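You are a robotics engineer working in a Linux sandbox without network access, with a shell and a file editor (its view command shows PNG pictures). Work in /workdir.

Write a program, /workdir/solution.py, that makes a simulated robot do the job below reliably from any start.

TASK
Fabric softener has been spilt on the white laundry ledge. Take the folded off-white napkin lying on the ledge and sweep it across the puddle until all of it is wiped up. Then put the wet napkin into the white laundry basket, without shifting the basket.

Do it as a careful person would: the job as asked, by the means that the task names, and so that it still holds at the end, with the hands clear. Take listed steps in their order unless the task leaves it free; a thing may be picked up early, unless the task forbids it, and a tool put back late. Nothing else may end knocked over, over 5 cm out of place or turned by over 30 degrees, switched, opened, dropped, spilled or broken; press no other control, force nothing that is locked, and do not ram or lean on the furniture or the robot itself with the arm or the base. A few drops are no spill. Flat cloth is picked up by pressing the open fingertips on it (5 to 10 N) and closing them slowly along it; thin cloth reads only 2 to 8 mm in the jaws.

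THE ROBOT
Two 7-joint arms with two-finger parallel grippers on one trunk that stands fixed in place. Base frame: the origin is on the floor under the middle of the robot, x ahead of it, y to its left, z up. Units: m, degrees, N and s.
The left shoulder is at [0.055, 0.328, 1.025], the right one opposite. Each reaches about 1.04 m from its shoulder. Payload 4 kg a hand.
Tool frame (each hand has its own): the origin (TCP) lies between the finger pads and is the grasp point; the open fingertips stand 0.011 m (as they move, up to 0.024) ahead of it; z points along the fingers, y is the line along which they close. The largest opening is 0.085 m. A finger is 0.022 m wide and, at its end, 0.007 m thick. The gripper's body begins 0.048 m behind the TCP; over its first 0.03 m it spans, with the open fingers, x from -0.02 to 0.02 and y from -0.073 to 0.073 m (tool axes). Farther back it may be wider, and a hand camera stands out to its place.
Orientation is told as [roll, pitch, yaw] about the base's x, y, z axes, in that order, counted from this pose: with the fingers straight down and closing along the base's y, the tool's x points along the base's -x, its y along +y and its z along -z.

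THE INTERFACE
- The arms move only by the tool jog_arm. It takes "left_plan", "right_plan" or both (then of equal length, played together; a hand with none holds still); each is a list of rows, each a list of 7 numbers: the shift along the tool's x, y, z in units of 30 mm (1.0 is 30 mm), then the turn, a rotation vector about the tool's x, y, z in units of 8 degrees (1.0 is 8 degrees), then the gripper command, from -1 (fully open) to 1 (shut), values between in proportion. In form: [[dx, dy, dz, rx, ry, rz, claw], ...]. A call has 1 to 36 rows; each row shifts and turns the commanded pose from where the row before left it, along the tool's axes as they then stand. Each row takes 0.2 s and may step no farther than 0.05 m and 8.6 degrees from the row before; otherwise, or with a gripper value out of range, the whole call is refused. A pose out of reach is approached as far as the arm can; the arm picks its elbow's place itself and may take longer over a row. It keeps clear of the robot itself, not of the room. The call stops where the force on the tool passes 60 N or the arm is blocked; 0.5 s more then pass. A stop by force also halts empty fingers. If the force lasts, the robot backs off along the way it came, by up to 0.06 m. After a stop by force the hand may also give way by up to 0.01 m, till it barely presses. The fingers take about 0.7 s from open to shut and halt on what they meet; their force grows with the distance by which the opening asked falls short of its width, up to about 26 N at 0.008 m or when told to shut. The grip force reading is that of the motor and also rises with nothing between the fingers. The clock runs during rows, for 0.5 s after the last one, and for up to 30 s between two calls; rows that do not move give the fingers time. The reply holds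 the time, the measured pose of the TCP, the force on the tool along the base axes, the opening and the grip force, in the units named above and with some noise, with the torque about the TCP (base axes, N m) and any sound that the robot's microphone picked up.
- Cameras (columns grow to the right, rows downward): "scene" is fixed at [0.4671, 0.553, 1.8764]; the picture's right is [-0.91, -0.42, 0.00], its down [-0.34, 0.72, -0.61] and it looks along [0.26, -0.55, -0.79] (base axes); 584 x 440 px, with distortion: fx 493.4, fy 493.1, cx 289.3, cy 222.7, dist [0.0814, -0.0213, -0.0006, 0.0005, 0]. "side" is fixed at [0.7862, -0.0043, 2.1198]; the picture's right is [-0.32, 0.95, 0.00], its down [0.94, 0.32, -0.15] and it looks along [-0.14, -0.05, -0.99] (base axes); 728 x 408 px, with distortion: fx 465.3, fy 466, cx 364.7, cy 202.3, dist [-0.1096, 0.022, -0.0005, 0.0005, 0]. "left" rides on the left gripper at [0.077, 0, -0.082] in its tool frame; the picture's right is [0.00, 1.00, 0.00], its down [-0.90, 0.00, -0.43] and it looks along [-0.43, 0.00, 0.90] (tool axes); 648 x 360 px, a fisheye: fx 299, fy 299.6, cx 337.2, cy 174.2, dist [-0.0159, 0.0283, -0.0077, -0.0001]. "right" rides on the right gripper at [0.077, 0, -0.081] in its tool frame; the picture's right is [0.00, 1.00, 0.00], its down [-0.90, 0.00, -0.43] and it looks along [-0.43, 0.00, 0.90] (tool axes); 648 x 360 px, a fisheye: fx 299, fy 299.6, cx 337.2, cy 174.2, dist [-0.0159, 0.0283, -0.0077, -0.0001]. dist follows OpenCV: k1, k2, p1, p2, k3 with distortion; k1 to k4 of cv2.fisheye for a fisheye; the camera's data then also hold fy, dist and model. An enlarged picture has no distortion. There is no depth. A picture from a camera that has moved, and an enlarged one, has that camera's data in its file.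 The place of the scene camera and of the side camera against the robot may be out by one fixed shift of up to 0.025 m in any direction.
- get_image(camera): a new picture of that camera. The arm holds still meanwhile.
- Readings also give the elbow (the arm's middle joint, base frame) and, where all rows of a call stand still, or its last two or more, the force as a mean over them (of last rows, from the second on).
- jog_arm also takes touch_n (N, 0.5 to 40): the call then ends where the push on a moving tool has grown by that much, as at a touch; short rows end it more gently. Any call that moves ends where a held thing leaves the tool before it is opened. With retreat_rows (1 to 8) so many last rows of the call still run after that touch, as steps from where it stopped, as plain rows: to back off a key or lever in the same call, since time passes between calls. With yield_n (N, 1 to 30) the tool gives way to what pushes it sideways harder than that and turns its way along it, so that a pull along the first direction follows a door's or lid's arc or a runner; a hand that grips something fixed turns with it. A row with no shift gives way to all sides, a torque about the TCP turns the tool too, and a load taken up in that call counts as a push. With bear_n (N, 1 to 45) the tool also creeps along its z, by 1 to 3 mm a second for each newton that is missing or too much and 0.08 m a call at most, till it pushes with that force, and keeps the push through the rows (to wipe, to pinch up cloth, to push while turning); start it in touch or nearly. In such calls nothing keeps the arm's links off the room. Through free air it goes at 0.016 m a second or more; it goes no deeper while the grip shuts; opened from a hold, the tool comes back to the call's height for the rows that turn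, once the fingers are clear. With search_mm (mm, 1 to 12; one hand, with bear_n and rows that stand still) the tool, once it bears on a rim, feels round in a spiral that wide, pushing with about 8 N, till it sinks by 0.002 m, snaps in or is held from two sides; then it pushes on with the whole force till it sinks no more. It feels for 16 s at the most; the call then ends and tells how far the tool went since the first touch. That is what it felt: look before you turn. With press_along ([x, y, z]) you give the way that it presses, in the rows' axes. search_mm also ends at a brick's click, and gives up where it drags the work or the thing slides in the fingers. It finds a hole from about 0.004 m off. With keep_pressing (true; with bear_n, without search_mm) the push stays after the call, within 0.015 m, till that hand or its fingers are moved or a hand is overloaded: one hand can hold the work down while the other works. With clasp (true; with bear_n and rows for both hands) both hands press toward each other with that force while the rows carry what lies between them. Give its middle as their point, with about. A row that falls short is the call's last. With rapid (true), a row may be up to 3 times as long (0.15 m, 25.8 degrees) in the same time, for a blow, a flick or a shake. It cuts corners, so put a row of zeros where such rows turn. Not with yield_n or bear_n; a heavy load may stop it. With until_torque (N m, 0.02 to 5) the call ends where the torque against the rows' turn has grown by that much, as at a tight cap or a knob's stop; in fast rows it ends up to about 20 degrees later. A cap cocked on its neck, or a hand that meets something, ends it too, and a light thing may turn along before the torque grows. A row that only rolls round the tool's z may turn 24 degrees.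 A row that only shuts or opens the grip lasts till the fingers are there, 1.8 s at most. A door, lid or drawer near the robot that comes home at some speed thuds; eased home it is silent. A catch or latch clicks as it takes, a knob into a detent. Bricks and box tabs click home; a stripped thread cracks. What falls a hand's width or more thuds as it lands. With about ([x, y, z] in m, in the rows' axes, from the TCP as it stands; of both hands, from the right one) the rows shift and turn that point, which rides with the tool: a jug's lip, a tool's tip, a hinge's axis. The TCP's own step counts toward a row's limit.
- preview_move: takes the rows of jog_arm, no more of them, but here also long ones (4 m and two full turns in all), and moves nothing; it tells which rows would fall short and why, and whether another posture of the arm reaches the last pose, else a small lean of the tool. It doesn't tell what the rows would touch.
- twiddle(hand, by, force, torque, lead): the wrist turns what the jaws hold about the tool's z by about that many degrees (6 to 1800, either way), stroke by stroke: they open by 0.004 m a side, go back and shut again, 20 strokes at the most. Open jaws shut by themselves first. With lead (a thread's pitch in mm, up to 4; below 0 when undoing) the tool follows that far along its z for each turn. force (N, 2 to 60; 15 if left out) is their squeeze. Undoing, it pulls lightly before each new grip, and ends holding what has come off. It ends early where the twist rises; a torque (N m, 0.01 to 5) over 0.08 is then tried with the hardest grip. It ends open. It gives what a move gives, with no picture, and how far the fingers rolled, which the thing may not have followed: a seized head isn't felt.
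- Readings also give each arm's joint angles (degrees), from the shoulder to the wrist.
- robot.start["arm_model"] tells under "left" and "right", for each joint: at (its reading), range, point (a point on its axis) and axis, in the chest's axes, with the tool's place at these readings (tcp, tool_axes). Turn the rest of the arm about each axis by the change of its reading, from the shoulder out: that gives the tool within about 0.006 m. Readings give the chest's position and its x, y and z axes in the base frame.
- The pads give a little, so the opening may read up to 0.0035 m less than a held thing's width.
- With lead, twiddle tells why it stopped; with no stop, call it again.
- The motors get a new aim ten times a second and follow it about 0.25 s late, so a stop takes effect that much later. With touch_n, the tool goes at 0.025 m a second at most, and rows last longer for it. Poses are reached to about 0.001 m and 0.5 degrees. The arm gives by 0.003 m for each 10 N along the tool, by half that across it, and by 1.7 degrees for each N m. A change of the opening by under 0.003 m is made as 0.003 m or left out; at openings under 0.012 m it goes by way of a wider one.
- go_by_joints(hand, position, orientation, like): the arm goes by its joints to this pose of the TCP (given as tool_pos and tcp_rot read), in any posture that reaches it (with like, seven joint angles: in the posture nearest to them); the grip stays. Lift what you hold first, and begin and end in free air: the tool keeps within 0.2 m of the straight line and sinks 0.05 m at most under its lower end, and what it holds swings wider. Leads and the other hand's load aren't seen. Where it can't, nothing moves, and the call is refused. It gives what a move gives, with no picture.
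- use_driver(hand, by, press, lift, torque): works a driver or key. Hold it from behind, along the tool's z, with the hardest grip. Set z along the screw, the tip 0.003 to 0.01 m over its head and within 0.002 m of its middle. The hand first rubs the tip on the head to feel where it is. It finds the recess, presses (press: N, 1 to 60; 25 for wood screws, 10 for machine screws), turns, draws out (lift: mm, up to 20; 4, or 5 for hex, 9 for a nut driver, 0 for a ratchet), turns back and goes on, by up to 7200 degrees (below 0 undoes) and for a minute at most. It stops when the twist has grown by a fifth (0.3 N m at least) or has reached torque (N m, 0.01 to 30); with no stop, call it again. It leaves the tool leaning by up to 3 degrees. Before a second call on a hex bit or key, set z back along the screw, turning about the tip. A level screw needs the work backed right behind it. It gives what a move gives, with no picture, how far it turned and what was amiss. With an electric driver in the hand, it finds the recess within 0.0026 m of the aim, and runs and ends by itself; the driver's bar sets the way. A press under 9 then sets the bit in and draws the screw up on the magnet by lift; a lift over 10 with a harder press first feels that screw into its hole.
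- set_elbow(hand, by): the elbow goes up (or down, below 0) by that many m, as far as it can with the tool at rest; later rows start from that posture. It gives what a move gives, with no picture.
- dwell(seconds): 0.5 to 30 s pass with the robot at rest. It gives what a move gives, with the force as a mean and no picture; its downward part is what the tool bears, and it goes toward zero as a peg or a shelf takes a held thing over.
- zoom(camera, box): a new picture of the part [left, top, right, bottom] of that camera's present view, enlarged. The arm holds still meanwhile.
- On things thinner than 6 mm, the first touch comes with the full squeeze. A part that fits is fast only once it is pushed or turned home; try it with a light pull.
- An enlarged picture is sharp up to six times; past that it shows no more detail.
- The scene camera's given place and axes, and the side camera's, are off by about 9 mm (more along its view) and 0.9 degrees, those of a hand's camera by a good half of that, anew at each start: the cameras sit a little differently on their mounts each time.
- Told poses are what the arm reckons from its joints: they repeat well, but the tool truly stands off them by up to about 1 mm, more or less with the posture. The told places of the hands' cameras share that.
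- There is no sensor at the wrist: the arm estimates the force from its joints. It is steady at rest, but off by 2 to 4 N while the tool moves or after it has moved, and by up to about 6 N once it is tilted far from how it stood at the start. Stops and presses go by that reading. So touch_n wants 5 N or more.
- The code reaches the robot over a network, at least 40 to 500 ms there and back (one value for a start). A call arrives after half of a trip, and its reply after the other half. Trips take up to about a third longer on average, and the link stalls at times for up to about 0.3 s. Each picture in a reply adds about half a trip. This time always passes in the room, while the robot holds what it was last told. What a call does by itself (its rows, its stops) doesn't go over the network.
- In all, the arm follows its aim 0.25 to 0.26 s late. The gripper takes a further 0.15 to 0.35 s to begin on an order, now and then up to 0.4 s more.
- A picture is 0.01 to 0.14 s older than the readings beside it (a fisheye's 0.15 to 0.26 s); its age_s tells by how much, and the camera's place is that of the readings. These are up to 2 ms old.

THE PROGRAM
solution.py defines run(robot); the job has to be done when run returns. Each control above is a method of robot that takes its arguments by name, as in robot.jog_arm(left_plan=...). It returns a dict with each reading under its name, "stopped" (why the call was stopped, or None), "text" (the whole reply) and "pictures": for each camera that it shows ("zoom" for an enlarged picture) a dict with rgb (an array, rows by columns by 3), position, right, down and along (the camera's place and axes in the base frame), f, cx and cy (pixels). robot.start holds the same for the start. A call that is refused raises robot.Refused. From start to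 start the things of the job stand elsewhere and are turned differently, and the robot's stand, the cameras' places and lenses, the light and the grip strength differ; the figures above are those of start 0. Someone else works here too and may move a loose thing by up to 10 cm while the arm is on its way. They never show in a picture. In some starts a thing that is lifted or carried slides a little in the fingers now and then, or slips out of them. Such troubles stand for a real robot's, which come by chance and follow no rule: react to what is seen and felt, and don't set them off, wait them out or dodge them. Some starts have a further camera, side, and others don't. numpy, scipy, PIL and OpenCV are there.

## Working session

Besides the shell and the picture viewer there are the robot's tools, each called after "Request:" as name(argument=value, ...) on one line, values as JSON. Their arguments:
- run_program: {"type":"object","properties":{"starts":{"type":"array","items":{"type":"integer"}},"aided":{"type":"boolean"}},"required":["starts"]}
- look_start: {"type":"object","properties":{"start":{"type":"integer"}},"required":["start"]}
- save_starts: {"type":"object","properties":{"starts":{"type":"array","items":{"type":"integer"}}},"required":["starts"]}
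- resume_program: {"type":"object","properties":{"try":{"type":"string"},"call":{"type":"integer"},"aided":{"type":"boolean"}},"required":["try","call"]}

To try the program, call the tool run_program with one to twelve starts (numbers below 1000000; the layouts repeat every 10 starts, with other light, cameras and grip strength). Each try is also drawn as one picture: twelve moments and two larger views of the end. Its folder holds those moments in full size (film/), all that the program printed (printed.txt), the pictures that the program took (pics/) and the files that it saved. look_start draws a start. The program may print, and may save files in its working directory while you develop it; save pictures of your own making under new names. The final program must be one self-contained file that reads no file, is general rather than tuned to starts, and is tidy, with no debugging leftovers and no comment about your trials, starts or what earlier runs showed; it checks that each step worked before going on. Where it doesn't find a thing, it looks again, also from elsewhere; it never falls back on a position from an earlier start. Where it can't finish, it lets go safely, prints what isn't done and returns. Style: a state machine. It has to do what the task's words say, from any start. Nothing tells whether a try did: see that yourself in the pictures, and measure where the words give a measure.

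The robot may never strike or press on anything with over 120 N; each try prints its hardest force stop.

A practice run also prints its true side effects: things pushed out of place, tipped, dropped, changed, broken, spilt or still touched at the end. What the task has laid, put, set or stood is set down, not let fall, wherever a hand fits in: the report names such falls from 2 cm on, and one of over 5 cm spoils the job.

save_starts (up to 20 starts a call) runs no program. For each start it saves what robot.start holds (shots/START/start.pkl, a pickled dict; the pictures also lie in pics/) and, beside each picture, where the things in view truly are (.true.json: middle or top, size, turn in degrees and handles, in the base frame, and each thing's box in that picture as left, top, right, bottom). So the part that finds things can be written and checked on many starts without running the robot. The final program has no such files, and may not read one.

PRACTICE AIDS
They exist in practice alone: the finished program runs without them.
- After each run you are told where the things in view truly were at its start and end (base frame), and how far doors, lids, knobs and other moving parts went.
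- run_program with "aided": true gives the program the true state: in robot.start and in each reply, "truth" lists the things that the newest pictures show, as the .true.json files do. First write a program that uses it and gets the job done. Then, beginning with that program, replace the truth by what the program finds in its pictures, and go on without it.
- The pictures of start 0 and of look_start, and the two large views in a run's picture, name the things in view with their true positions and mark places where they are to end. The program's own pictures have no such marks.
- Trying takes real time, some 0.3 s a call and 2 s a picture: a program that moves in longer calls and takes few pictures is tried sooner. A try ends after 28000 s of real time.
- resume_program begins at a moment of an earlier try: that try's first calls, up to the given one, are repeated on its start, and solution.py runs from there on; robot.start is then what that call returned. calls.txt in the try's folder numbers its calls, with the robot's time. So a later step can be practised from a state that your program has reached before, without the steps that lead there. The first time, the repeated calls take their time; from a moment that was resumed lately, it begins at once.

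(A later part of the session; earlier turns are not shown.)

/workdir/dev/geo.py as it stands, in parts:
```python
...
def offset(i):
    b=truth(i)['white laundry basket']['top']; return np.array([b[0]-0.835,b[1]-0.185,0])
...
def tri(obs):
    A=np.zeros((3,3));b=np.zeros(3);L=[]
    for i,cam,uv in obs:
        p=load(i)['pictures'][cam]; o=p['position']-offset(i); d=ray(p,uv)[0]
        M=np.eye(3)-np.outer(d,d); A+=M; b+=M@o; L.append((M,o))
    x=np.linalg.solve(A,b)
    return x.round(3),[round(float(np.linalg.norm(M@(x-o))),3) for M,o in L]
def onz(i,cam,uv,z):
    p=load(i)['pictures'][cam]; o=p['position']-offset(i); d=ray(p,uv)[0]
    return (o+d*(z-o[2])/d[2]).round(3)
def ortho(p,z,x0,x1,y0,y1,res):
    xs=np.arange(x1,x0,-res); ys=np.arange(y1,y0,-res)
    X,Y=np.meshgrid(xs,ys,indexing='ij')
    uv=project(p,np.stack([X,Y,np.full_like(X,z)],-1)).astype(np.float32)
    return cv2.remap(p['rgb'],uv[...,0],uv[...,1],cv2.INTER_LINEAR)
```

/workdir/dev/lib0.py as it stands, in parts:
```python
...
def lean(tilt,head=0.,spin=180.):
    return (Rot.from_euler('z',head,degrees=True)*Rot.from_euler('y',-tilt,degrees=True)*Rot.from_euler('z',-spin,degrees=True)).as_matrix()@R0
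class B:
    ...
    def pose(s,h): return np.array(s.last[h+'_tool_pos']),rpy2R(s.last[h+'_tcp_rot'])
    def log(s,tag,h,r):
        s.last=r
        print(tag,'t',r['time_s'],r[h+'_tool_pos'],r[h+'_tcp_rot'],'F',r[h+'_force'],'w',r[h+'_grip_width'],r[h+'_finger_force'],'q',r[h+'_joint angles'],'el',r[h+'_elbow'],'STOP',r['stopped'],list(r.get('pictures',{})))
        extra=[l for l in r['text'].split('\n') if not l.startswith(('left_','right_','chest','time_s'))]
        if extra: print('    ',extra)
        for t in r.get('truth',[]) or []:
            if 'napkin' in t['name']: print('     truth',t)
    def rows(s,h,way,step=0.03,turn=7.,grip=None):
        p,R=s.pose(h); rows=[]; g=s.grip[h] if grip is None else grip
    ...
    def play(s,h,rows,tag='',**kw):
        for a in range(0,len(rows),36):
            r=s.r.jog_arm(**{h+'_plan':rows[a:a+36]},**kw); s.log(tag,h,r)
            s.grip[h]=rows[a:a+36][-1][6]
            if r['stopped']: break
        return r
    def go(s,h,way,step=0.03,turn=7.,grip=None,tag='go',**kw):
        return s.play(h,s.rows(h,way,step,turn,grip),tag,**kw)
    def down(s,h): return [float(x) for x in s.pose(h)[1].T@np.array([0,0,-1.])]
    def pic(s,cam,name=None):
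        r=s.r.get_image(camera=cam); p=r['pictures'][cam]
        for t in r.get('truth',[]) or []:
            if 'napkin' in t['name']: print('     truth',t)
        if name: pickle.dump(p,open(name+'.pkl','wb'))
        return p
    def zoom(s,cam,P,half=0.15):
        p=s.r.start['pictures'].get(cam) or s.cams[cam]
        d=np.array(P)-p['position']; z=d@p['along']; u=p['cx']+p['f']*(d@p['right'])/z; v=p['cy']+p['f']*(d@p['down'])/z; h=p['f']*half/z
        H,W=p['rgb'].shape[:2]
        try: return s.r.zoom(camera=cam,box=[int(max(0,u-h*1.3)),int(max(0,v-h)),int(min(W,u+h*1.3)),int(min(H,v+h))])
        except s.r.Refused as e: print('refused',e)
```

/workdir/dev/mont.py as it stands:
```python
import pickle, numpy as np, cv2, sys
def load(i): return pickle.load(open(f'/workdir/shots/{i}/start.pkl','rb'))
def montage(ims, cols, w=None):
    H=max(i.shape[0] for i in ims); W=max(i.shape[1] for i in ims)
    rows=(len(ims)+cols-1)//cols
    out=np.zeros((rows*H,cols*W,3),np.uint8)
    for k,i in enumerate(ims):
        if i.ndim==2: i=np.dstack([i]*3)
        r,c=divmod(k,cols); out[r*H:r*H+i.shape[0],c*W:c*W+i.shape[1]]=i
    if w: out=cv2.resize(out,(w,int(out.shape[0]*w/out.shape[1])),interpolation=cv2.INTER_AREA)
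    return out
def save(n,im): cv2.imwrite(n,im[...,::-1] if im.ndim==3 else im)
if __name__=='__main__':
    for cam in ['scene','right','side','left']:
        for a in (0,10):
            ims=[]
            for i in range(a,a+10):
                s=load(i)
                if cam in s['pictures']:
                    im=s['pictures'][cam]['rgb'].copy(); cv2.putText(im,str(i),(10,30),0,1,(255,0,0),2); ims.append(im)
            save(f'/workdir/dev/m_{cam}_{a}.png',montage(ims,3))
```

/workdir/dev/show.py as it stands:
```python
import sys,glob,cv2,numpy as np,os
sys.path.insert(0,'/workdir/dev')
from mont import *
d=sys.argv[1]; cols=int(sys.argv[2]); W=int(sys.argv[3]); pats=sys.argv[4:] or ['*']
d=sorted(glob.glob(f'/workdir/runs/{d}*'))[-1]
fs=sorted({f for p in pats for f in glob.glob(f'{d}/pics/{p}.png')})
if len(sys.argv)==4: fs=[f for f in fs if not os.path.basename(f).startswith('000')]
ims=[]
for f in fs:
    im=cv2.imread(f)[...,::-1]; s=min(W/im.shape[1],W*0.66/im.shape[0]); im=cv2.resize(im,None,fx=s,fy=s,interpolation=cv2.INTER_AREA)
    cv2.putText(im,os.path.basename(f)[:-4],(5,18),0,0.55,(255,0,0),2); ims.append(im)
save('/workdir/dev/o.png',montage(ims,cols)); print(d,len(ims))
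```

View /workdir/dev/o.png

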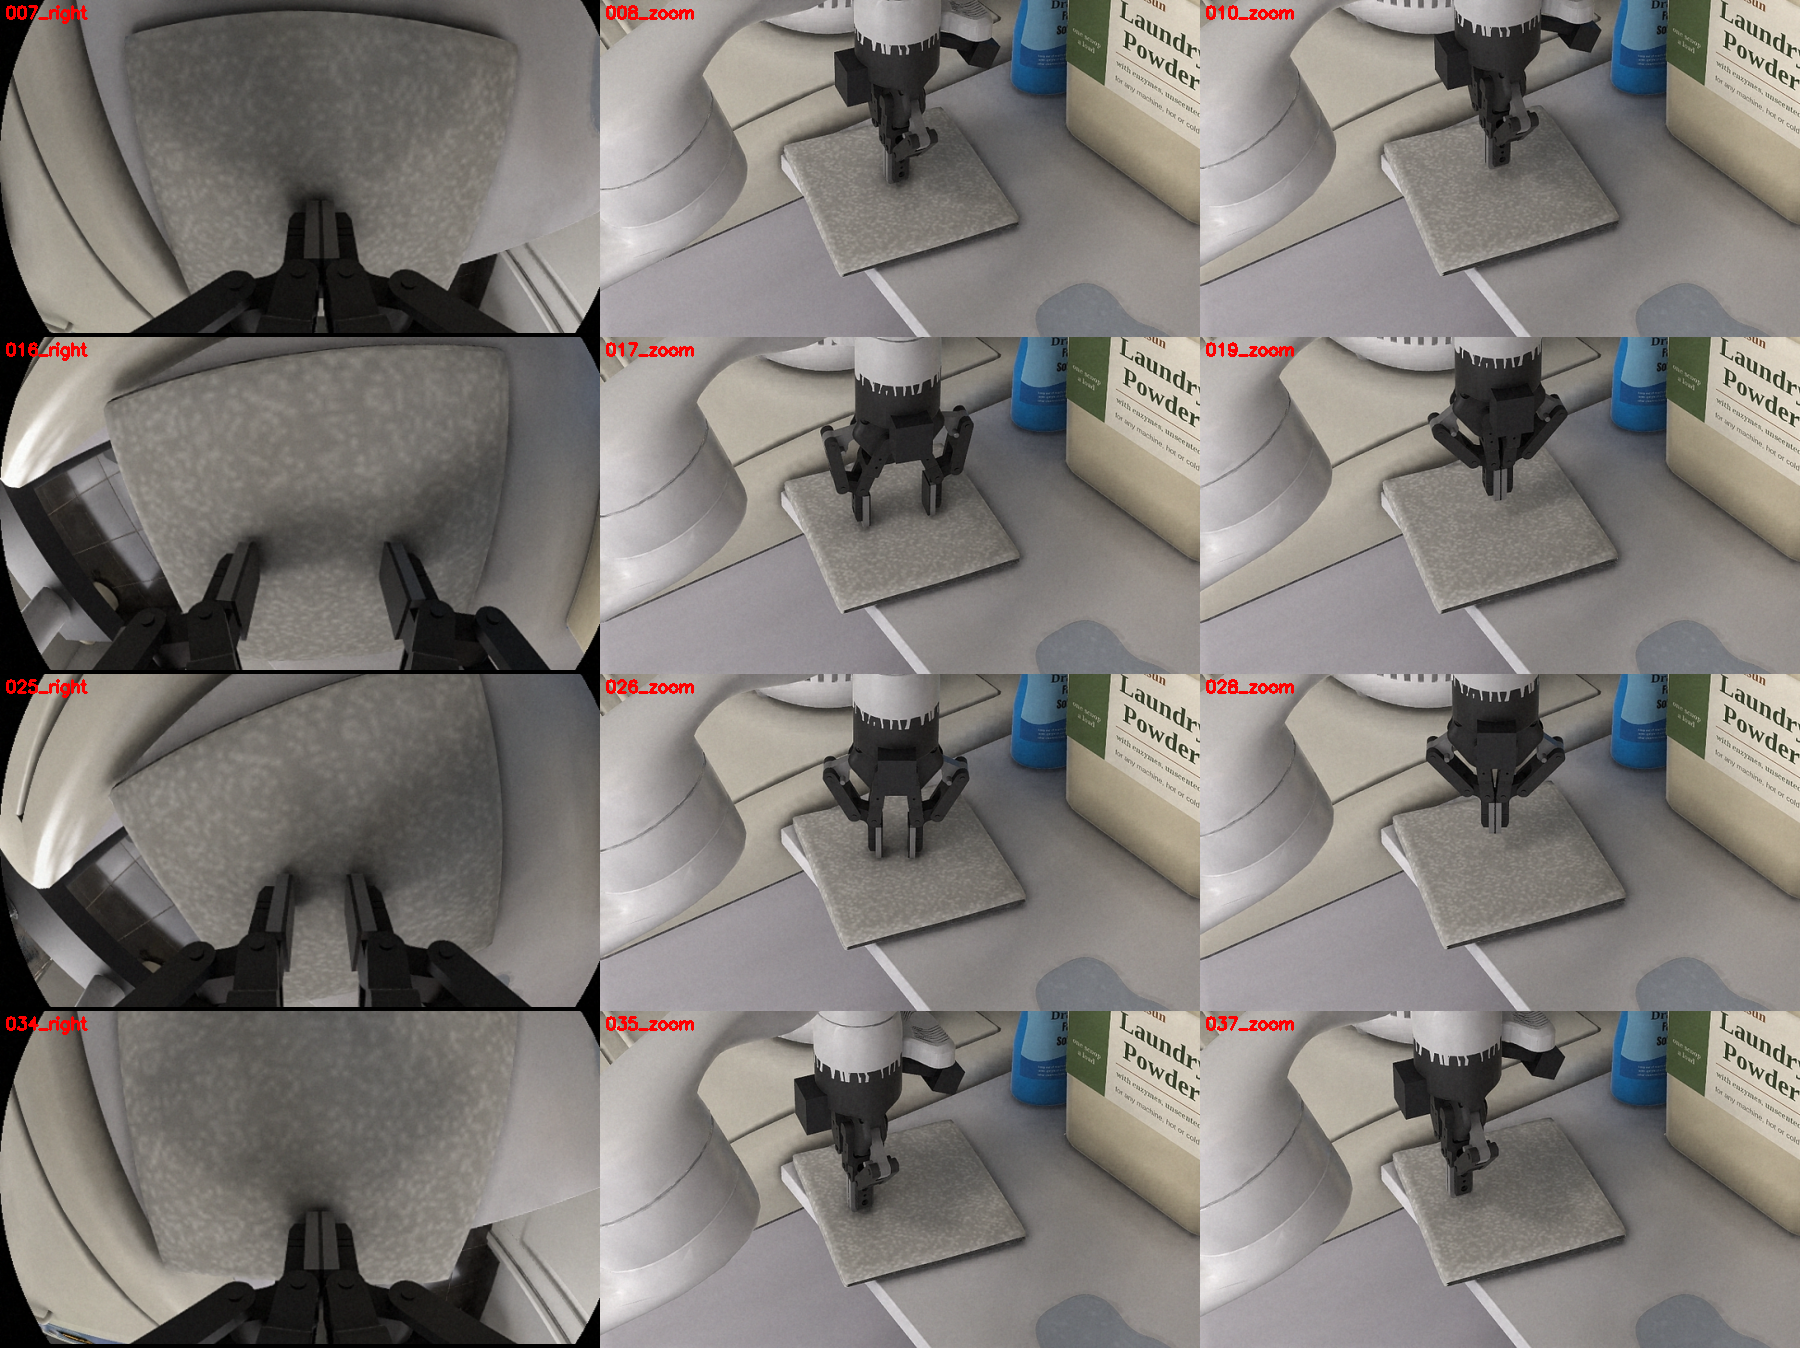

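```bash
cd /workdir; python3 - <<'E'
s=open('dev/lib0.py').read()
s=s.replace("""'STOP',r['stopped'],list(r.get('pictures',{})))""","""'STOP',(r['stopped'] or '')[:90])""")
s=s.replace("""if not l.startswith(('left_','right_','chest','time_s'))]""","""if not l.startswith(('left_','right_','chest','time_s','stopped','right joints','left joints'))]""")
s=s.replace("""        for t in r.get('truth',[]) or []:
            if 'napkin' in t['name']: print('     truth',t)
    def rows""","""        s.tr(r)
    def tr(s,r):
        for t in r.get('truth',[]) or []:
            if 'napkin' in t['name']:
                k=(t['centre'],t['yaw'],t['tilt'],t['foot_top_z'])
                if k!=getattr(s,'k',None): print('     napkin',*k)
                s.k=k; s.nap=t
    def rows""")
s=s.replace("""        for t in r.get('truth',[]) or []:
            if 'napkin' in t['name']: print('     truth',t)
        if name""","""        s.tr(r)
        if name""")
s=s.replace("'el',r[h+'_elbow'],","'T',r[h+'_ft_torque'],")
s+='''
import builtins
_out=open('log.txt','w')
def print(*a): builtins.print(*a,file=_out,flush=True)
'''
open('dev/lib0.py','w').write(s)
E
cat > dev/last.sh <<'E'
cd /workdir; d=$(ls -d runs/* | tail -1); cat $d/log.txt | cut -c1-${CUT:-250}; tail -8 $d/printed.txt; python3 dev/show.py $(basename $d) ${1:-3} ${2:-560}
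E
cat > dev/e3.py <<'E'
def run(robot):
    b=B(robot); h='right'
    T={t['name']:t for t in robot.start['truth']}
    n=np.array(T['folded napkin']['centre']); bk=np.array(T['white laundry basket']['top']); off=bk-[0.835,0.185,0.937]
    pud=np.array([0.775,-0.44,0.9])+off
    b.go(h,[([0.5,-0.33,1.13],lean(12,0,90)),([0.66,-0.33,1.13],lean(25))],turn=8.5)
    b.pic('right','look1')
    b.go(h,[([n[0],n[1],0.95],lean(25))],grip=-0.8)
    b.go(h,[([n[0],n[1],0.90],None)],step=0.004,touch_n=6,tag='touch')
    p,R=b.pose(h); z=p[2]
    kw=dict(step=0.01,bear_n=8,press_along=b.down(h),tag='wipe')
    b.go(h,[(p,None),([pud[0],n[1]-0.05,z],None)],**kw); b.pic('right')
    b.go(h,[([pud[0],pud[1]+0.08,z],None)],**kw); b.pic('right')
    b.go(h,[([pud[0],pud[1]-0.2,z],None)],**kw); b.pic('right'); b.zoom('side',pud); b.zoom('scene',pud)
    b.go(h,[([pud[0],pud[1]+0.18,z],None)],**kw); b.pic('right'); b.zoom('side',pud)
    b.go(h,[([0.70,pud[1]+0.16,z],None)],**kw)
    b.go(h,[([0.70,pud[1]+0.16,z+0.05],None),([0.66,-0.33,1.13],lean(25))]); b.pic('right','look2')
E
cat dev/lib0.py dev/e3.py > solution.py
```

```text
(no output)
```

Request:
run_program(starts=[10], aided=true)

```text
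start 10: the program ran to its end; ended at 34 s after 19 calls; force stops 0; side effects: none; picture: runs/004_start10/film.png
truly, at the start (base frame, m): folded napkin middle [0.726, -0.221, 0.907], turned -101.0 degrees; white laundry basket top [0.835, 0.185, 0.937], turned -90.0 degrees; washer program button middle [0.489, 0.331, 0.888], slid to -0.0 (shut 0.0, open 0.003); washer water level button middle [0.489, 0.276, 0.888], slid to -0.0 (shut 0.0, open 0.003); washer start button middle [0.489, 0.09, 0.888], slid to -0.0 (shut 0.0, open 0.003); washer power button middle [0.489, 0.035, 0.888], slid to -0.0 (shut 0.0, open 0.003)
truly, at the end (base frame, m): folded napkin middle [0.702, -0.277, 0.907], turned -104.0 degrees; white laundry basket top [0.835, 0.185, 0.937], turned -90.0 degrees; washer program button middle [0.489, 0.331, 0.888], slid to -0.0 (shut 0.0, open 0.003); washer water level button middle [0.489, 0.276, 0.888], slid to -0.0 (shut 0.0, open 0.003); fabric softener bottle middle [0.965, -0.172, 1.051], turned -10.0 degrees; laundry powder pail middle [1.0, -0.33, 1.042], turned -87.0 degrees; dosing cup middle [0.96, -0.275, 1.216], turned -90.0 degrees; lid middle [0.965, -0.172, 1.184], turned -10.0 degrees; washer start button middle [0.489, 0.09, 0.888], slid to -0.0 (shut 0.0, open 0.003); powder pail lid middle [1.0, -0.322, 1.189], turned -87.0 degrees; washer power button middle [0.489, 0.035, 0.888], slid to -0.0 (shut 0.0, open 0.003)
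truly, parts that move: washer program button slides from 0 (shut) to 3 (open) mm: -0 at the start, -0 to -0 on the way, -0 at the end; washer water level button slides from 0 (shut) to 3 (open) mm: -0 at the start, -0 to -0 on the way, -0 at the end; washer start button slides from 0 (shut) to 3 (open) mm: -0 at the start, -0 to -0 on the way, -0 at the end; washer power button slides from 0 (shut) to 3 (open) mm: -0 at the start, -0 to -0 on the way, -0 at the end; dryer timer dial turns from 0 (shut) to 240 (open) degrees: 0 at the start, 0 to 0 on the way, 0 at the end; dryer heat dial turns from -50 (shut) to 50 (open) degrees: 0 at the start, 0 to 0 on the way, 0 at the end; washing machine lid turns from 0 (shut) to 100 (open) degrees: -0 at the start, -0 to -0 on the way, -0 at the end
```

```bash
bash /workdir/dev/last.sh
```

```text
go t 5.0 [0.6604, -0.33, 1.1308] [0.1, 25.2, 179.9] F [-1.4, 0.3, -0.6] w 0.0852 0.0 q [152.1, -25.0, 138.0, 70.7, 21.7, 65.5, -12.4] T [-0.24, -0.09, -0.2] STOP 
     napkin [0.726, -0.221, 0.907] -101.0 0 [0.9, 0.914]
go t 7.4 [0.7251, -0.22, 0.9498] [0.1, 24.9, -179.8] F [0.3, 0.2, 0.0] w 0.0771 0.1 q [167.5, -43.2, 138.9, 77.0, 44.9, 49.5, -38.6] T [-0.15, 0.05, -0.15] STOP 
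touch t 9.6 [0.7247, -0.2211, 0.9302] [0.0, 24.9, -179.9] F [-0.6, -1.1, 0.6] w 0.0777 0.7 q [166.2, -45.2, 136.6, 78.9, 49.5, 48.3, -42.2] T [0.02, -0.17, -0.23] STOP stopped in row 8 (right hand): the force on the tool changed by as much as was ask
     napkin [0.726, -0.221, 0.906] -101.0 0 [0.899, 0.913]
wipe t 12.0 [0.7757, -0.2703, 0.928] [0.0, 25.3, -179.8] F [-0.5, -0.3, 7.8] w 0.078 3.3 q [162.7, -51.2, 134.3, 68.6, 49.6, 51.7, -33.0] T [-0.05, -0.2, -0.04] STOP 
     napkin [0.776, -0.27, 0.906] -102.0 0 [0.899, 0.913]
wipe t 14.6 [0.7751, -0.3595, 0.9283] [-0.2, 25.3, -179.8] F [-0.1, -0.2, 6.3] w 0.078 1.6 q [152.2, -52.1, 130.4, 69.4, 48.9, 51.2, -24.5] T [0.28, 0.12, -0.04] STOP 
     napkin [0.775, -0.354, 0.906] -103.0 0 [0.899, 0.913]
wipe t 21.2 [0.7745, -0.6376, 0.9279] [-0.2, 25.1, -179.6] F [-2.2, 4.4, 7.7] w 0.0789 4.4 q [133.6, -65.1, 119.8, 44.3, 47.2, 64.5, 10.6] T [0.05, 0.03, -0.21] STOP 
     napkin [0.774, -0.623, 0.906] -105.0 0 [0.899, 0.913]
wipe t 29.6 [0.7767, -0.2837, 0.9283] [0.0, 25.3, -179.6] F [-1.5, 1.2, 7.2] w 0.078 2.7 q [158.8, -53.7, 126.8, 68.8, 56.1, 54.7, -34.6] T [-0.29, -0.06, -0.16] STOP 
     napkin [0.776, -0.281, 0.906] -104.0 0 [0.899, 0.913]
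wipe t 30.6 [0.7766, -0.2649, 0.9283] [0.3, 25.4, -179.6] F [0.4, 0.3, 7.3] w 0.078 2.5 q [161.0, -53.7, 127.4, 68.4, 56.7, 55.2, -36.7] T [-0.13, 0.3, -0.24] STOP 
     napkin [0.776, -0.264, 0.906] -104.0 0 [0.899, 0.913]
wipe t 33.2 [0.7016, -0.2793, 0.9283] [-0.1, 25.5, -179.7] F [4.2, 1.5, 8.8] w 0.0777 1.5 q [153.1, -45.3, 125.8, 87.3, 57.6, 47.5, -44.5] T [0.0, 0.28, -0.03] STOP 
     napkin [0.702, -0.277, 0.906] -104.0 0 [0.899, 0.913]
go t 34.2 [0.6975, -0.2813, 0.9753] [0.1, 24.9, -179.7] F [0.5, -0.3, -1.8] w 0.0768 0.1 q [151.5, -42.9, 121.5, 83.4, 53.4, 54.2, -40.0] T [-0.06, 0.11, -0.18] STOP stopped in row 3 (right hand): the held thing left the tool; the commanded pose is n
     napkin [0.702, -0.277, 0.907] -104.0 0 [0.9, 0.914]
/workdir/runs/004_start10 9
```

View /workdir/dev/o.png

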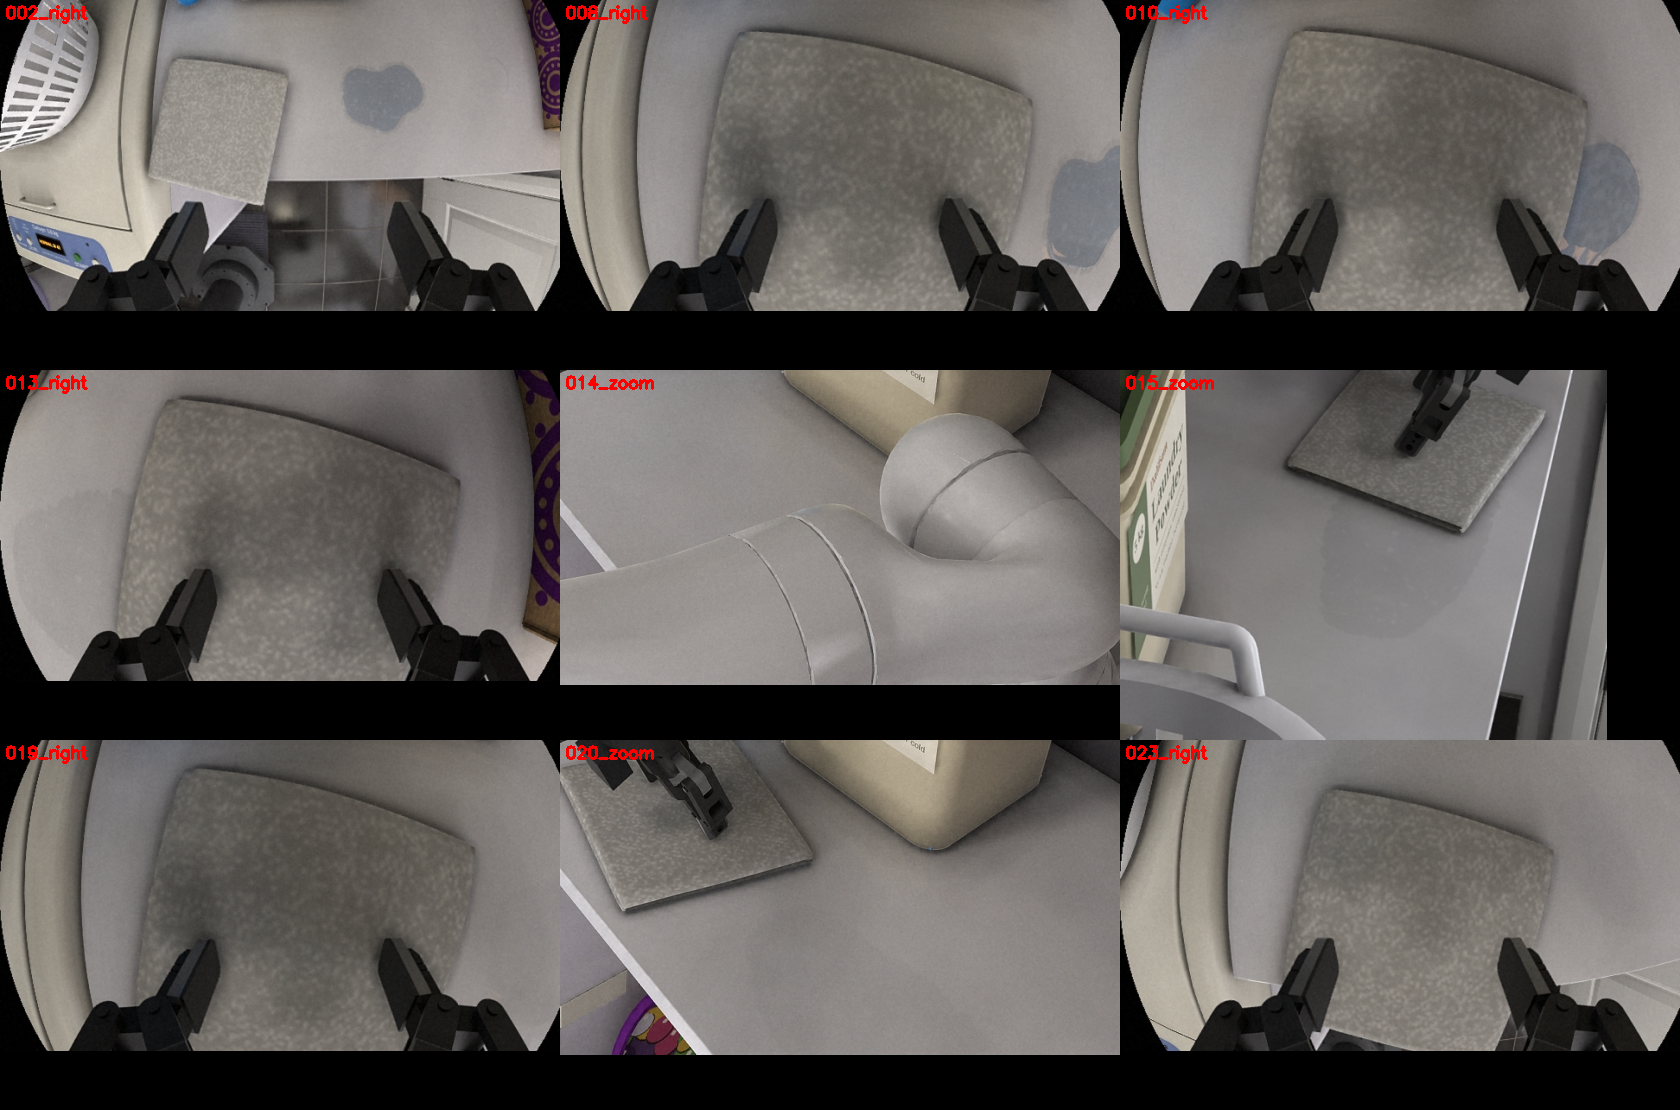

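```bash
cd /workdir/dev; cat > kin.py <<'E'
import numpy as np, pickle
from scipy.spatial.transform import Rotation as Rot
S=pickle.load(open('/workdir/shots/0/start.pkl','rb'))
AM=S['arm_model']; CH=np.array(S['chest position'])
def rod(a,t):
    K=np.array([[0,-a[2],a[1]],[a[2],0,-a[0]],[-a[1],a[0],0]]); return np.eye(3)+np.sin(t)*K+(1-np.cos(t))*K@K
def fk(h,q):
    m=AM[h]; R=np.eye(3); t=np.zeros(3); P=[];A=[]
    for p,a,q0,qi in zip(m['point'],m['axis'],m['at'],q):
        p=np.array(p);a=np.array(a)/np.linalg.norm(a); P.append(R@p+t+CH); A.append(R@a)
        r=rod(a,np.radians(qi-q0)); t=R@(p-r@p)+t; R=R@r
    return R@np.array(m['tcp'])+t+CH, R@np.array(m['tool_axes']).T, np.array(P), np.array(A)
def ik(h,p,R,q,it=60):
    q=np.array(q,float); lim=np.array(AM[h]['range'])
    for _ in range(it):
        x,X,P,A=fk(h,q); e=np.r_[p-x,0.3*Rot.from_matrix(R@X.T).as_rotvec()]
        if np.linalg.norm(e)<2e-4: break
        J=np.vstack([np.cross(A,x-P).T,0.3*A.T])
        free=np.ones(7)
        for _ in range(2):
            Jf=J*free; dq=np.degrees(Jf.T@np.linalg.solve(Jf@Jf.T+1e-4*np.eye(6),e))
            free=free*~(((q>=lim[:,1])&(dq>0))|((q<=lim[:,0])&(dq<0)))
        q=np.clip(q+dq*min(1,15/np.abs(dq).max()),lim[:,0],lim[:,1])
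    return q,np.linalg.norm(e)
E
python3 -c "
from kin import *
print(fk('right',[167.5, -43.2, 138.9, 77.0, 44.9, 49.5, -38.6])[:3])
from geo import *
ims=[]
for z in (1.15,1.17):
  for i in [0,11,8]:
    p=dict(load(i)['pictures']['side']); p['position']=p['position']-offset(i)
    im=ortho(p,z,0.585,1.085,-0.19,0.56,0.00125)
    for x in np.arange(0.585,1.1,0.05): cv2.line(im,(0,int((1.085-x)/0.00125)),(600,int((1.085-x)/0.00125)),(255,0,0)); cv2.putText(im,'%.2f'%(x-0.835),(2,int((1.085-x)/0.00125)+4),0,0.4,(255,255,0))
    for y in np.arange(-0.165,0.56,0.05): cv2.line(im,(int((0.56-y)/0.00125),0),(int((0.56-y)/0.00125),400),(255,0,0)); cv2.putText(im,'%.2f'%(y-0.185),(int((0.56-y)/0.00125),32),0,0.35,(255,255,0))
    ims.append(im)
for i in [0,11,8]:
    p=dict(load(i)['pictures']['side']); p['position']=p['position']-offset(i)
    im=ortho(p,0.937,0.585,1.085,-0.19,0.56,0.00125)
    for x in np.arange(0.585,1.1,0.05): cv2.line(im,(0,int((1.085-x)/0.00125)),(600,int((1.085-x)/0.00125)),(255,0,0))
    for y in np.arange(-0.165,0.56,0.05): cv2.line(im,(int((0.56-y)/0.00125),0),(int((0.56-y)/0.00125),400),(255,0,0))
    ims.append(im)
save('o.png',montage(ims[3:],3))
"
```

```text
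(array([ 0.72542414, -0.22024123,  0.95009493]), array([[ 9.06532020e-01,  2.76817543e-03,  4.22130175e-01],
       [ 3.17325672e-03, -9.99995618e-01, -2.57184207e-04],
       [ 4.22127147e-01,  1.57185613e-03, -9.06535548e-01]]), array([[ 0.06      , -0.3299    ,  0.8963    ],
       [ 0.06118329, -0.32467221,  1.0247    ],
       [ 0.2031626 , -0.34961253,  1.1780403 ],
       [ 0.341785  , -0.37539796,  1.33426527],
       [ 0.5089971 , -0.27084108,  1.26659287],
       [ 0.59489259, -0.22023957,  1.23072252],
       [ 0.66548202, -0.22016151,  1.07882316]]))
```

View /workdir/dev/o.png

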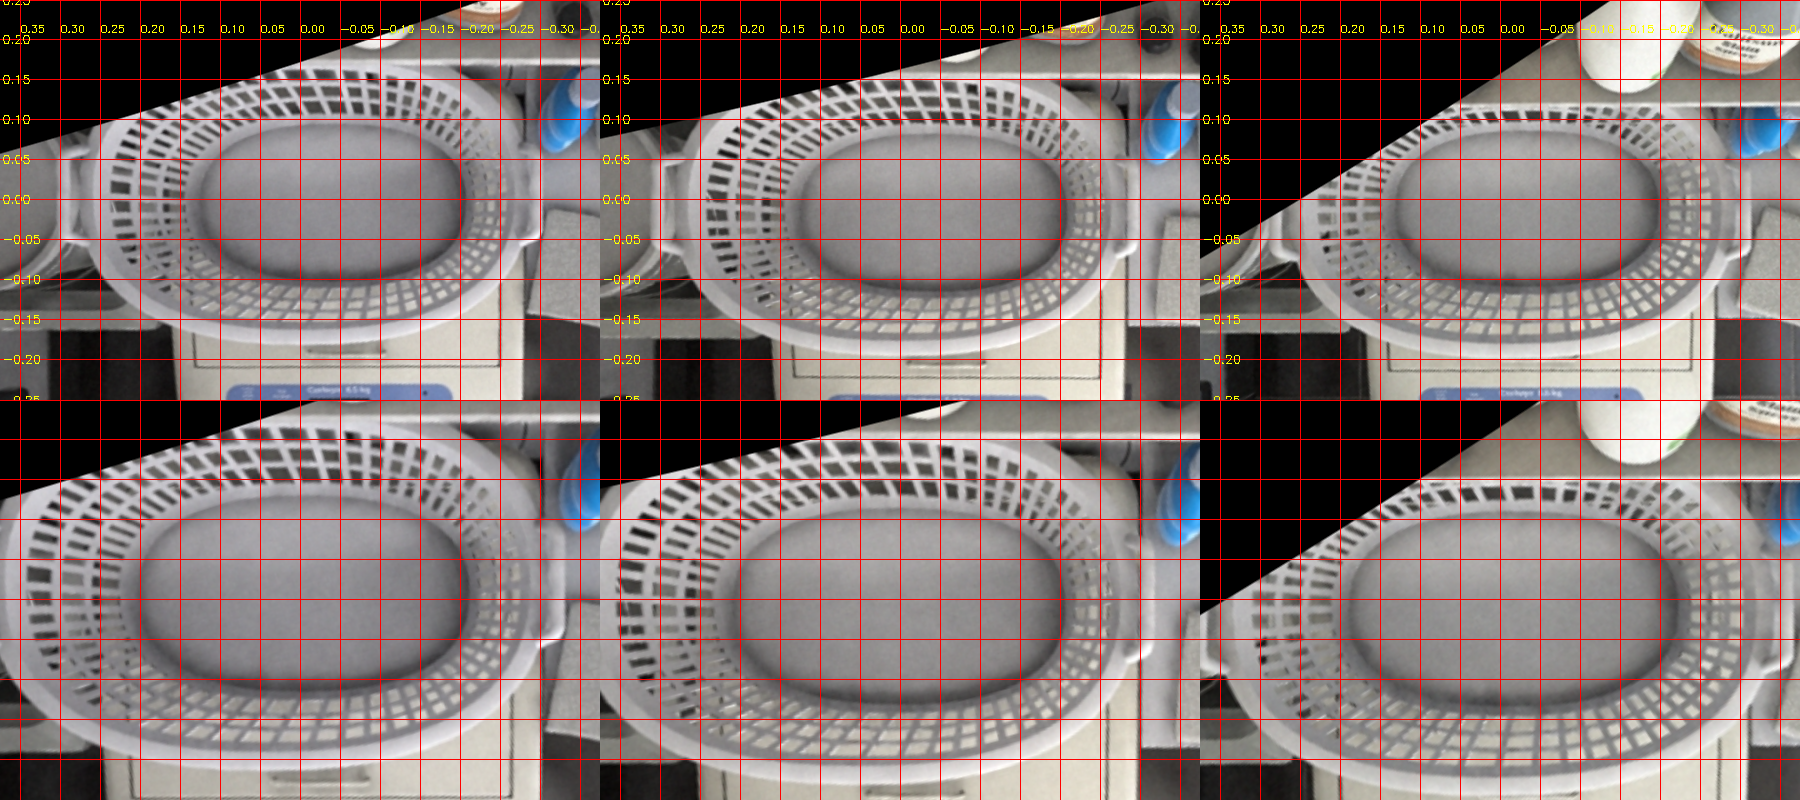

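```bash
cd /workdir; cat >> dev/lib0.py <<'E'
def level(head,pitch=0.,side=1):
    """fingers along heading, pitched down; tool x (camera) to the right for side=1"""
    z=np.array([1.,0,0]); x=np.array([0,-side,0.]); M=np.c_[x,np.cross(z,x),z]
    return Rot.from_euler('yz',[pitch,head],degrees=True).as_matrix()@M
def dirv(head): return np.array([np.cos(np.radians(head)),np.sin(np.radians(head)),0])
E
cd dev; cat > t1.py <<'E'
from kin import *
exec(open('lib0.py').read().split('import builtins')[0]); exec('def level'+open('lib0.py').read().split('def level')[1])
rng=np.random.default_rng(0)
def sols(h,p,R,n=60):
    out=[]; lim=np.array(AM[h]['range'])
    for k in range(n):
        q0=np.array(AM[h]['at'])+rng.normal(0,50,7); q0=np.clip(q0,lim[:,0],lim[:,1])
        q,e=ik(h,np.array(p),R,q0)
        if e<1e-3 and q[1]<0:
            P=fk(h,q)[2]; out.append((np.min(np.minimum(q-lim[:,0],lim[:,1]-q)),q.round(),P[3].round(2)))
    out.sort(key=lambda t:-t[0]); return out
if __name__=='__main__':
  for h,p,hd in [('right',[0.57,-0.3,0.907],0),('right',[0.63,-0.3,0.907],-28),('right',[0.63,-0.3,0.907],28),('left',[0.63,-0.3,0.907],0),('left',[0.68,-0.38,0.907],-20),('left',[0.68,-0.35,0.907],0)]:
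    for side in (1,-1):
        o=sols(h,p,level(hd,0,side)); print(h,p,hd,side,len(o))
        for x in o[:3]: print('    ',round(x[0]),x[1],x[2])
E
python3 t1.py
```

```text
right [0.57, -0.3, 0.907] 0 1 1
     0 [-117. -123.  -97.  145.  -21.  -79.  156.] [ 0.21 -0.01  0.79]
right [0.57, -0.3, 0.907] 0 -1 2
     0 [-118. -118. -101.  145.  -23.  -83.  -16.] [0.22 0.   0.82]
     0 [-117. -121.  -99.  145.  -22.  -81.  -21.] [ 0.21 -0.01  0.8 ]
right [0.63, -0.3, 0.907] -28 1 2
     23 [-130.  -67. -149.  122.  -60.  -68. -109.] [ 0.3  -0.02  1.19]
     0 [-102. -106.  -98.  121.  -13.  -17.  175.] [0.13 0.07 0.91]
right [0.63, -0.3, 0.907] -28 -1 4
     24 [-105.  -97. -106.  121.  -39.  -22.   26.] [0.15 0.08 0.97]
     23 [-111.  -84. -120.  122.  -56.  -38.   52.] [0.2  0.07 1.07]
     23 [-119.  -75. -132.  122.  -59.  -51.   62.] [0.24 0.04 1.13]
right [0.63, -0.3, 0.907] 28 1 24
     17 [ 135.  -68.  155.  128. -123.   77.  114.] [ 0.35 -0.59  1.18]
     17 [ 135.  -68.  155.  128. -123.   77.  114.] [ 0.35 -0.59  1.19]
     16 [ 126.  -74.  142.  129. -123.   66.  123.] [ 0.31 -0.65  1.14]
right [0.63, -0.3, 0.907] 28 -1 44
     17 [127. -73. 145. 128.  57. -68. 121.] [ 0.32 -0.64  1.15]
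     16 [124. -75. 140. 129.  56. -63. 124.] [ 0.3  -0.66  1.13]
     16 [120. -80. 134. 129.  55. -57. 130.] [ 0.28 -0.68  1.1 ]
left [0.63, -0.3, 0.907] 0 1 13
     37 [-103.  -87. -138.   39.   62.   54.  -32.] [ 0.14 -0.08  1.04]
     37 [-101.  -88. -130.   39.   54.   51.  -29.] [ 0.13 -0.09  1.03]
     37 [-101.  -89. -127.   39.   50.   50.  -28.] [ 0.12 -0.09  1.03]
left [0.63, -0.3, 0.907] 0 -1 43
     37 [-102.  -88. -133.   39. -123.  -52.  -30.] [ 0.13 -0.08  1.04]
     30 [-105.  -85. -145.   39. -110.  -56.  -33.] [ 0.15 -0.08  1.05]
     24 [-106.  -85. -151.   39.   76.   58.  146.] [ 0.16 -0.08  1.06]
left [0.68, -0.38, 0.907] -20 1 10
     34 [-107.  -92. -118.   36.   61.   27.  -41.] [ 0.17 -0.08  1.01]
     33 [-106.  -93. -112.   36.   52.   25.  -38.] [ 0.16 -0.08  1.  ]
     31 [-105.  -95. -106.   36.   42.   24.  -34.] [ 0.16 -0.08  0.98]
left [0.68, -0.38, 0.907] -20 -1 45
     34 [-109.  -89. -131.   36. -103.  -31.  -46.] [ 0.18 -0.07  1.03]
     34 [-108.  -90. -127.   36. -108.  -30.  -45.] [ 0.17 -0.08  1.02]
     34 [-108.  -90. -125.   36. -110.  -29.  -44.] [ 0.17 -0.08  1.02]
left [0.68, -0.35, 0.907] 0 1 0
left [0.68, -0.35, 0.907] 0 -1 0/workdir/dev/kin.py:23: RuntimeWarning: divide by zero encountered in scalar divide
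  q=np.clip(q+dq*min(1,15/np.abs(dq).max()),lim[:,0],lim[:,1])
```

```bash
cd /workdir/dev; python3 -c "
from geo import *
def S(i,x,y):
    k=i%10; r,c=divmod(k,3); return (i,'side',(x-728*c,y-408*r))
def C(i,x,y):
    k=i%10; r,c=divmod(k,3); return (i,'scene',(x-584*c,y-440*r))
print('ledge right end', onz(*C(0,423,48),0.9), onz(*C(1,1041,93),0.9), onz(*C(3,516,528),0.9), onz(*C(12,1617,112),0.9))
print('bag corners', onz(*C(0,388,75),0.9), onz(*C(0,303,53),0.9), onz(*C(3,445,548),0.9), onz(*C(3,362,516),0.9))
print('door bottom', onz(*C(9,186,1493),0.0), onz(*C(9,338,1462),0.0), onz(*C(13,305,608),0.),onz(*C(13,467,610),0.))
print('washer front corners', onz(*S(2,1803,153),0.86), onz(*S(2,2010,150),0.86), onz(*S(11,1110,138),0.86))
print('plate', tri([C(9,344,1446),C(13,426,613),C(18,1643,1068),C(11,1088,217)]))
print('pole foot', tri([S(2,1848,35),S(0,447,30),S(11,1157,15),S(8,1924,885),S(14,1016,468)]))
print('door handle', onz(*C(18,1730,903),1.0))
"
cd ..; cat > dev/e4.py <<'E'
def run(robot):
    b=B(robot); h='right'
    T={t['name']:t for t in robot.start['truth']}
    n=np.array(T['folded napkin']['centre']); bk=np.array(T['white laundry basket']['top']); off=bk-[0.835,0.185,0.937]
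    pud=np.array([0.775,-0.44,0.9])+off; edge=0.66+off[0]
    b.go(h,[([0.5,-0.33,1.13],lean(12,0,90)),([0.66,-0.33,1.13],lean(25))],turn=8.5)
    b.pic('right','look1')
    for t in b.last['truth']: print(t)
    b.go(h,[([n[0],n[1],0.95],lean(25))],grip=-1)
    b.go(h,[([n[0],n[1],0.90],None)],step=0.004,touch_n=6,tag='touch')
    p,R=b.pose(h); z=p[2]
    kw=dict(step=0.01,bear_n=8,press_along=b.down(h),tag='drag')
    b.go(h,[([edge+0.06,n[1]-0.03,z],lean(25,0,180+20))],turn=3,**kw); b.pic('right')
    p,R=b.pose(h)
    b.go(h,[(p+[0,0,0.012],None)]);b.go(h,[([0.66,-0.33,1.13],lean(25))]); b.pic('right','look2')
    n=np.array(b.nap['centre']); yaw=(b.nap['yaw']+90)%90; hd=yaw-45 if yaw>45 else yaw+45
    corner=n-dirv(hd)*0.116
    print('corner',corner,hd)
    H=level(hd,0,-1); g=corner+dirv(hd)*0.016
    b.go(h,[([0.55,-0.42,1.05],lean(45,25,180))])
    b.go(h,[(g-dirv(hd)*0.08,H)]); b.pic('right'); b.zoom('side',n,0.3)
    b.go(h,[(g,H)],step=0.01,touch_n=6); b.pic('right'); b.zoom('side',n)
    b.play(h,[[0,0,0,0,0,0,float(g)] for g in np.linspace(-1,1,10)]+[[0,0,0,0,0,0,1]]*3,'grasp'); b.pic('right'); b.zoom('side',n)
    p,R=b.pose(h)
    b.go(h,[(p+[0,0,0.04],None)],step=0.01); b.pic('right'); b.zoom('side',n)
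E
cat dev/lib0.py dev/e4.py > solution.py
```

```text
ledge right end [ 0.69 -0.98  0.9 ] [ 0.696 -0.953  0.9  ] [ 0.577 -0.995  0.9  ] [ 0.678 -0.897  0.9  ]
bag corners [ 0.749 -0.795  0.9  ] [ 1.044 -0.79   0.9  ] [ 0.707 -0.785  0.9  ] [ 0.99  -0.782  0.9  ]
door bottom [ 0.619 -1.101  0.   ] [-0.136 -1.001  0.   ] [ 0.586 -0.997  0.   ] [-0.295 -0.998  0.   ]
washer front corners [ 0.429 -0.099  0.86 ] [0.435 0.456 0.86 ] [ 0.42  -0.081  0.86 ]
plate (array([ 0.191, -0.384,  0.83 ]), [0.034, 0.046, 0.014, 0.015])
pole foot (array([ 0.185, -0.016,  1.092]), [0.051, 0.017, 0.03, 0.041, 0.029])
door handle [-0.061 -0.926  1.   ]
```

Request:
run_program(starts=[10], aided=true)

```text
start 10: the program ran to its end; ended at 33 s after 22 calls; force stops 0; side effects: folded napkin is still touched; folded napkin was laid on the spill, not wiped over it; picture: runs/005_start10/film.png
truly, at the start (base frame, m): folded napkin middle [0.726, -0.221, 0.907], turned -101.0 degrees; white laundry basket top [0.835, 0.185, 0.937], turned -90.0 degrees; washer program button middle [0.489, 0.331, 0.888], slid to -0.0 (shut 0.0, open 0.003); washer water level button middle [0.489, 0.276, 0.888], slid to -0.0 (shut 0.0, open 0.003); washer start button middle [0.489, 0.09, 0.888], slid to -0.0 (shut 0.0, open 0.003); washer power button middle [0.489, 0.035, 0.888], slid to -0.0 (shut 0.0, open 0.003)
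truly, at the end (base frame, m): folded napkin middle [0.714, -0.231, 0.947], turned -105.0 degrees; white laundry basket top [0.835, 0.185, 0.937], turned -90.0 degrees; washer program button middle [0.489, 0.331, 0.888], slid to -0.0 (shut 0.0, open 0.003); washer water level button middle [0.489, 0.276, 0.888], slid to -0.0 (shut 0.0, open 0.003); washer power button middle [0.489, 0.035, 0.888], slid to -0.0 (shut 0.0, open 0.003); fabric softener bottle middle [0.965, -0.172, 1.051], turned -10.0 degrees; washer start button middle [0.489, 0.09, 0.888], slid to -0.0 (shut 0.0, open 0.003); laundry powder pail middle [1.0, -0.33, 1.042], turned -87.0 degrees; dosing cup middle [0.96, -0.275, 1.216], turned -90.0 degrees; lid middle [0.965, -0.172, 1.184], turned -10.0 degrees; powder pail lid middle [1.0, -0.322, 1.189], turned -87.0 degrees
truly, parts that move: washer program button slides from 0 (shut) to 3 (open) mm: -0 at the start, -0 to -0 on the way, -0 at the end; washer water level button slides from 0 (shut) to 3 (open) mm: -0 at the start, -0 to -0 on the way, -0 at the end; washer start button slides from 0 (shut) to 3 (open) mm: -0 at the start, -0 to -0 on the way, -0 at the end; washer power button slides from 0 (shut) to 3 (open) mm: -0 at the start, -0 to -0 on the way, -0 at the end; dryer timer dial turns from 0 (shut) to 240 (open) degrees: 0 at the start, 0 to 0 on the way, 0 at the end; dryer heat dial turns from -50 (shut) to 50 (open) degrees: 0 at the start, 0 to 0 on the way, 0 at the end; washing machine lid turns from 0 (shut) to 100 (open) degrees: -0 at the start, -0 to -0 on the way, -0 at the end
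```

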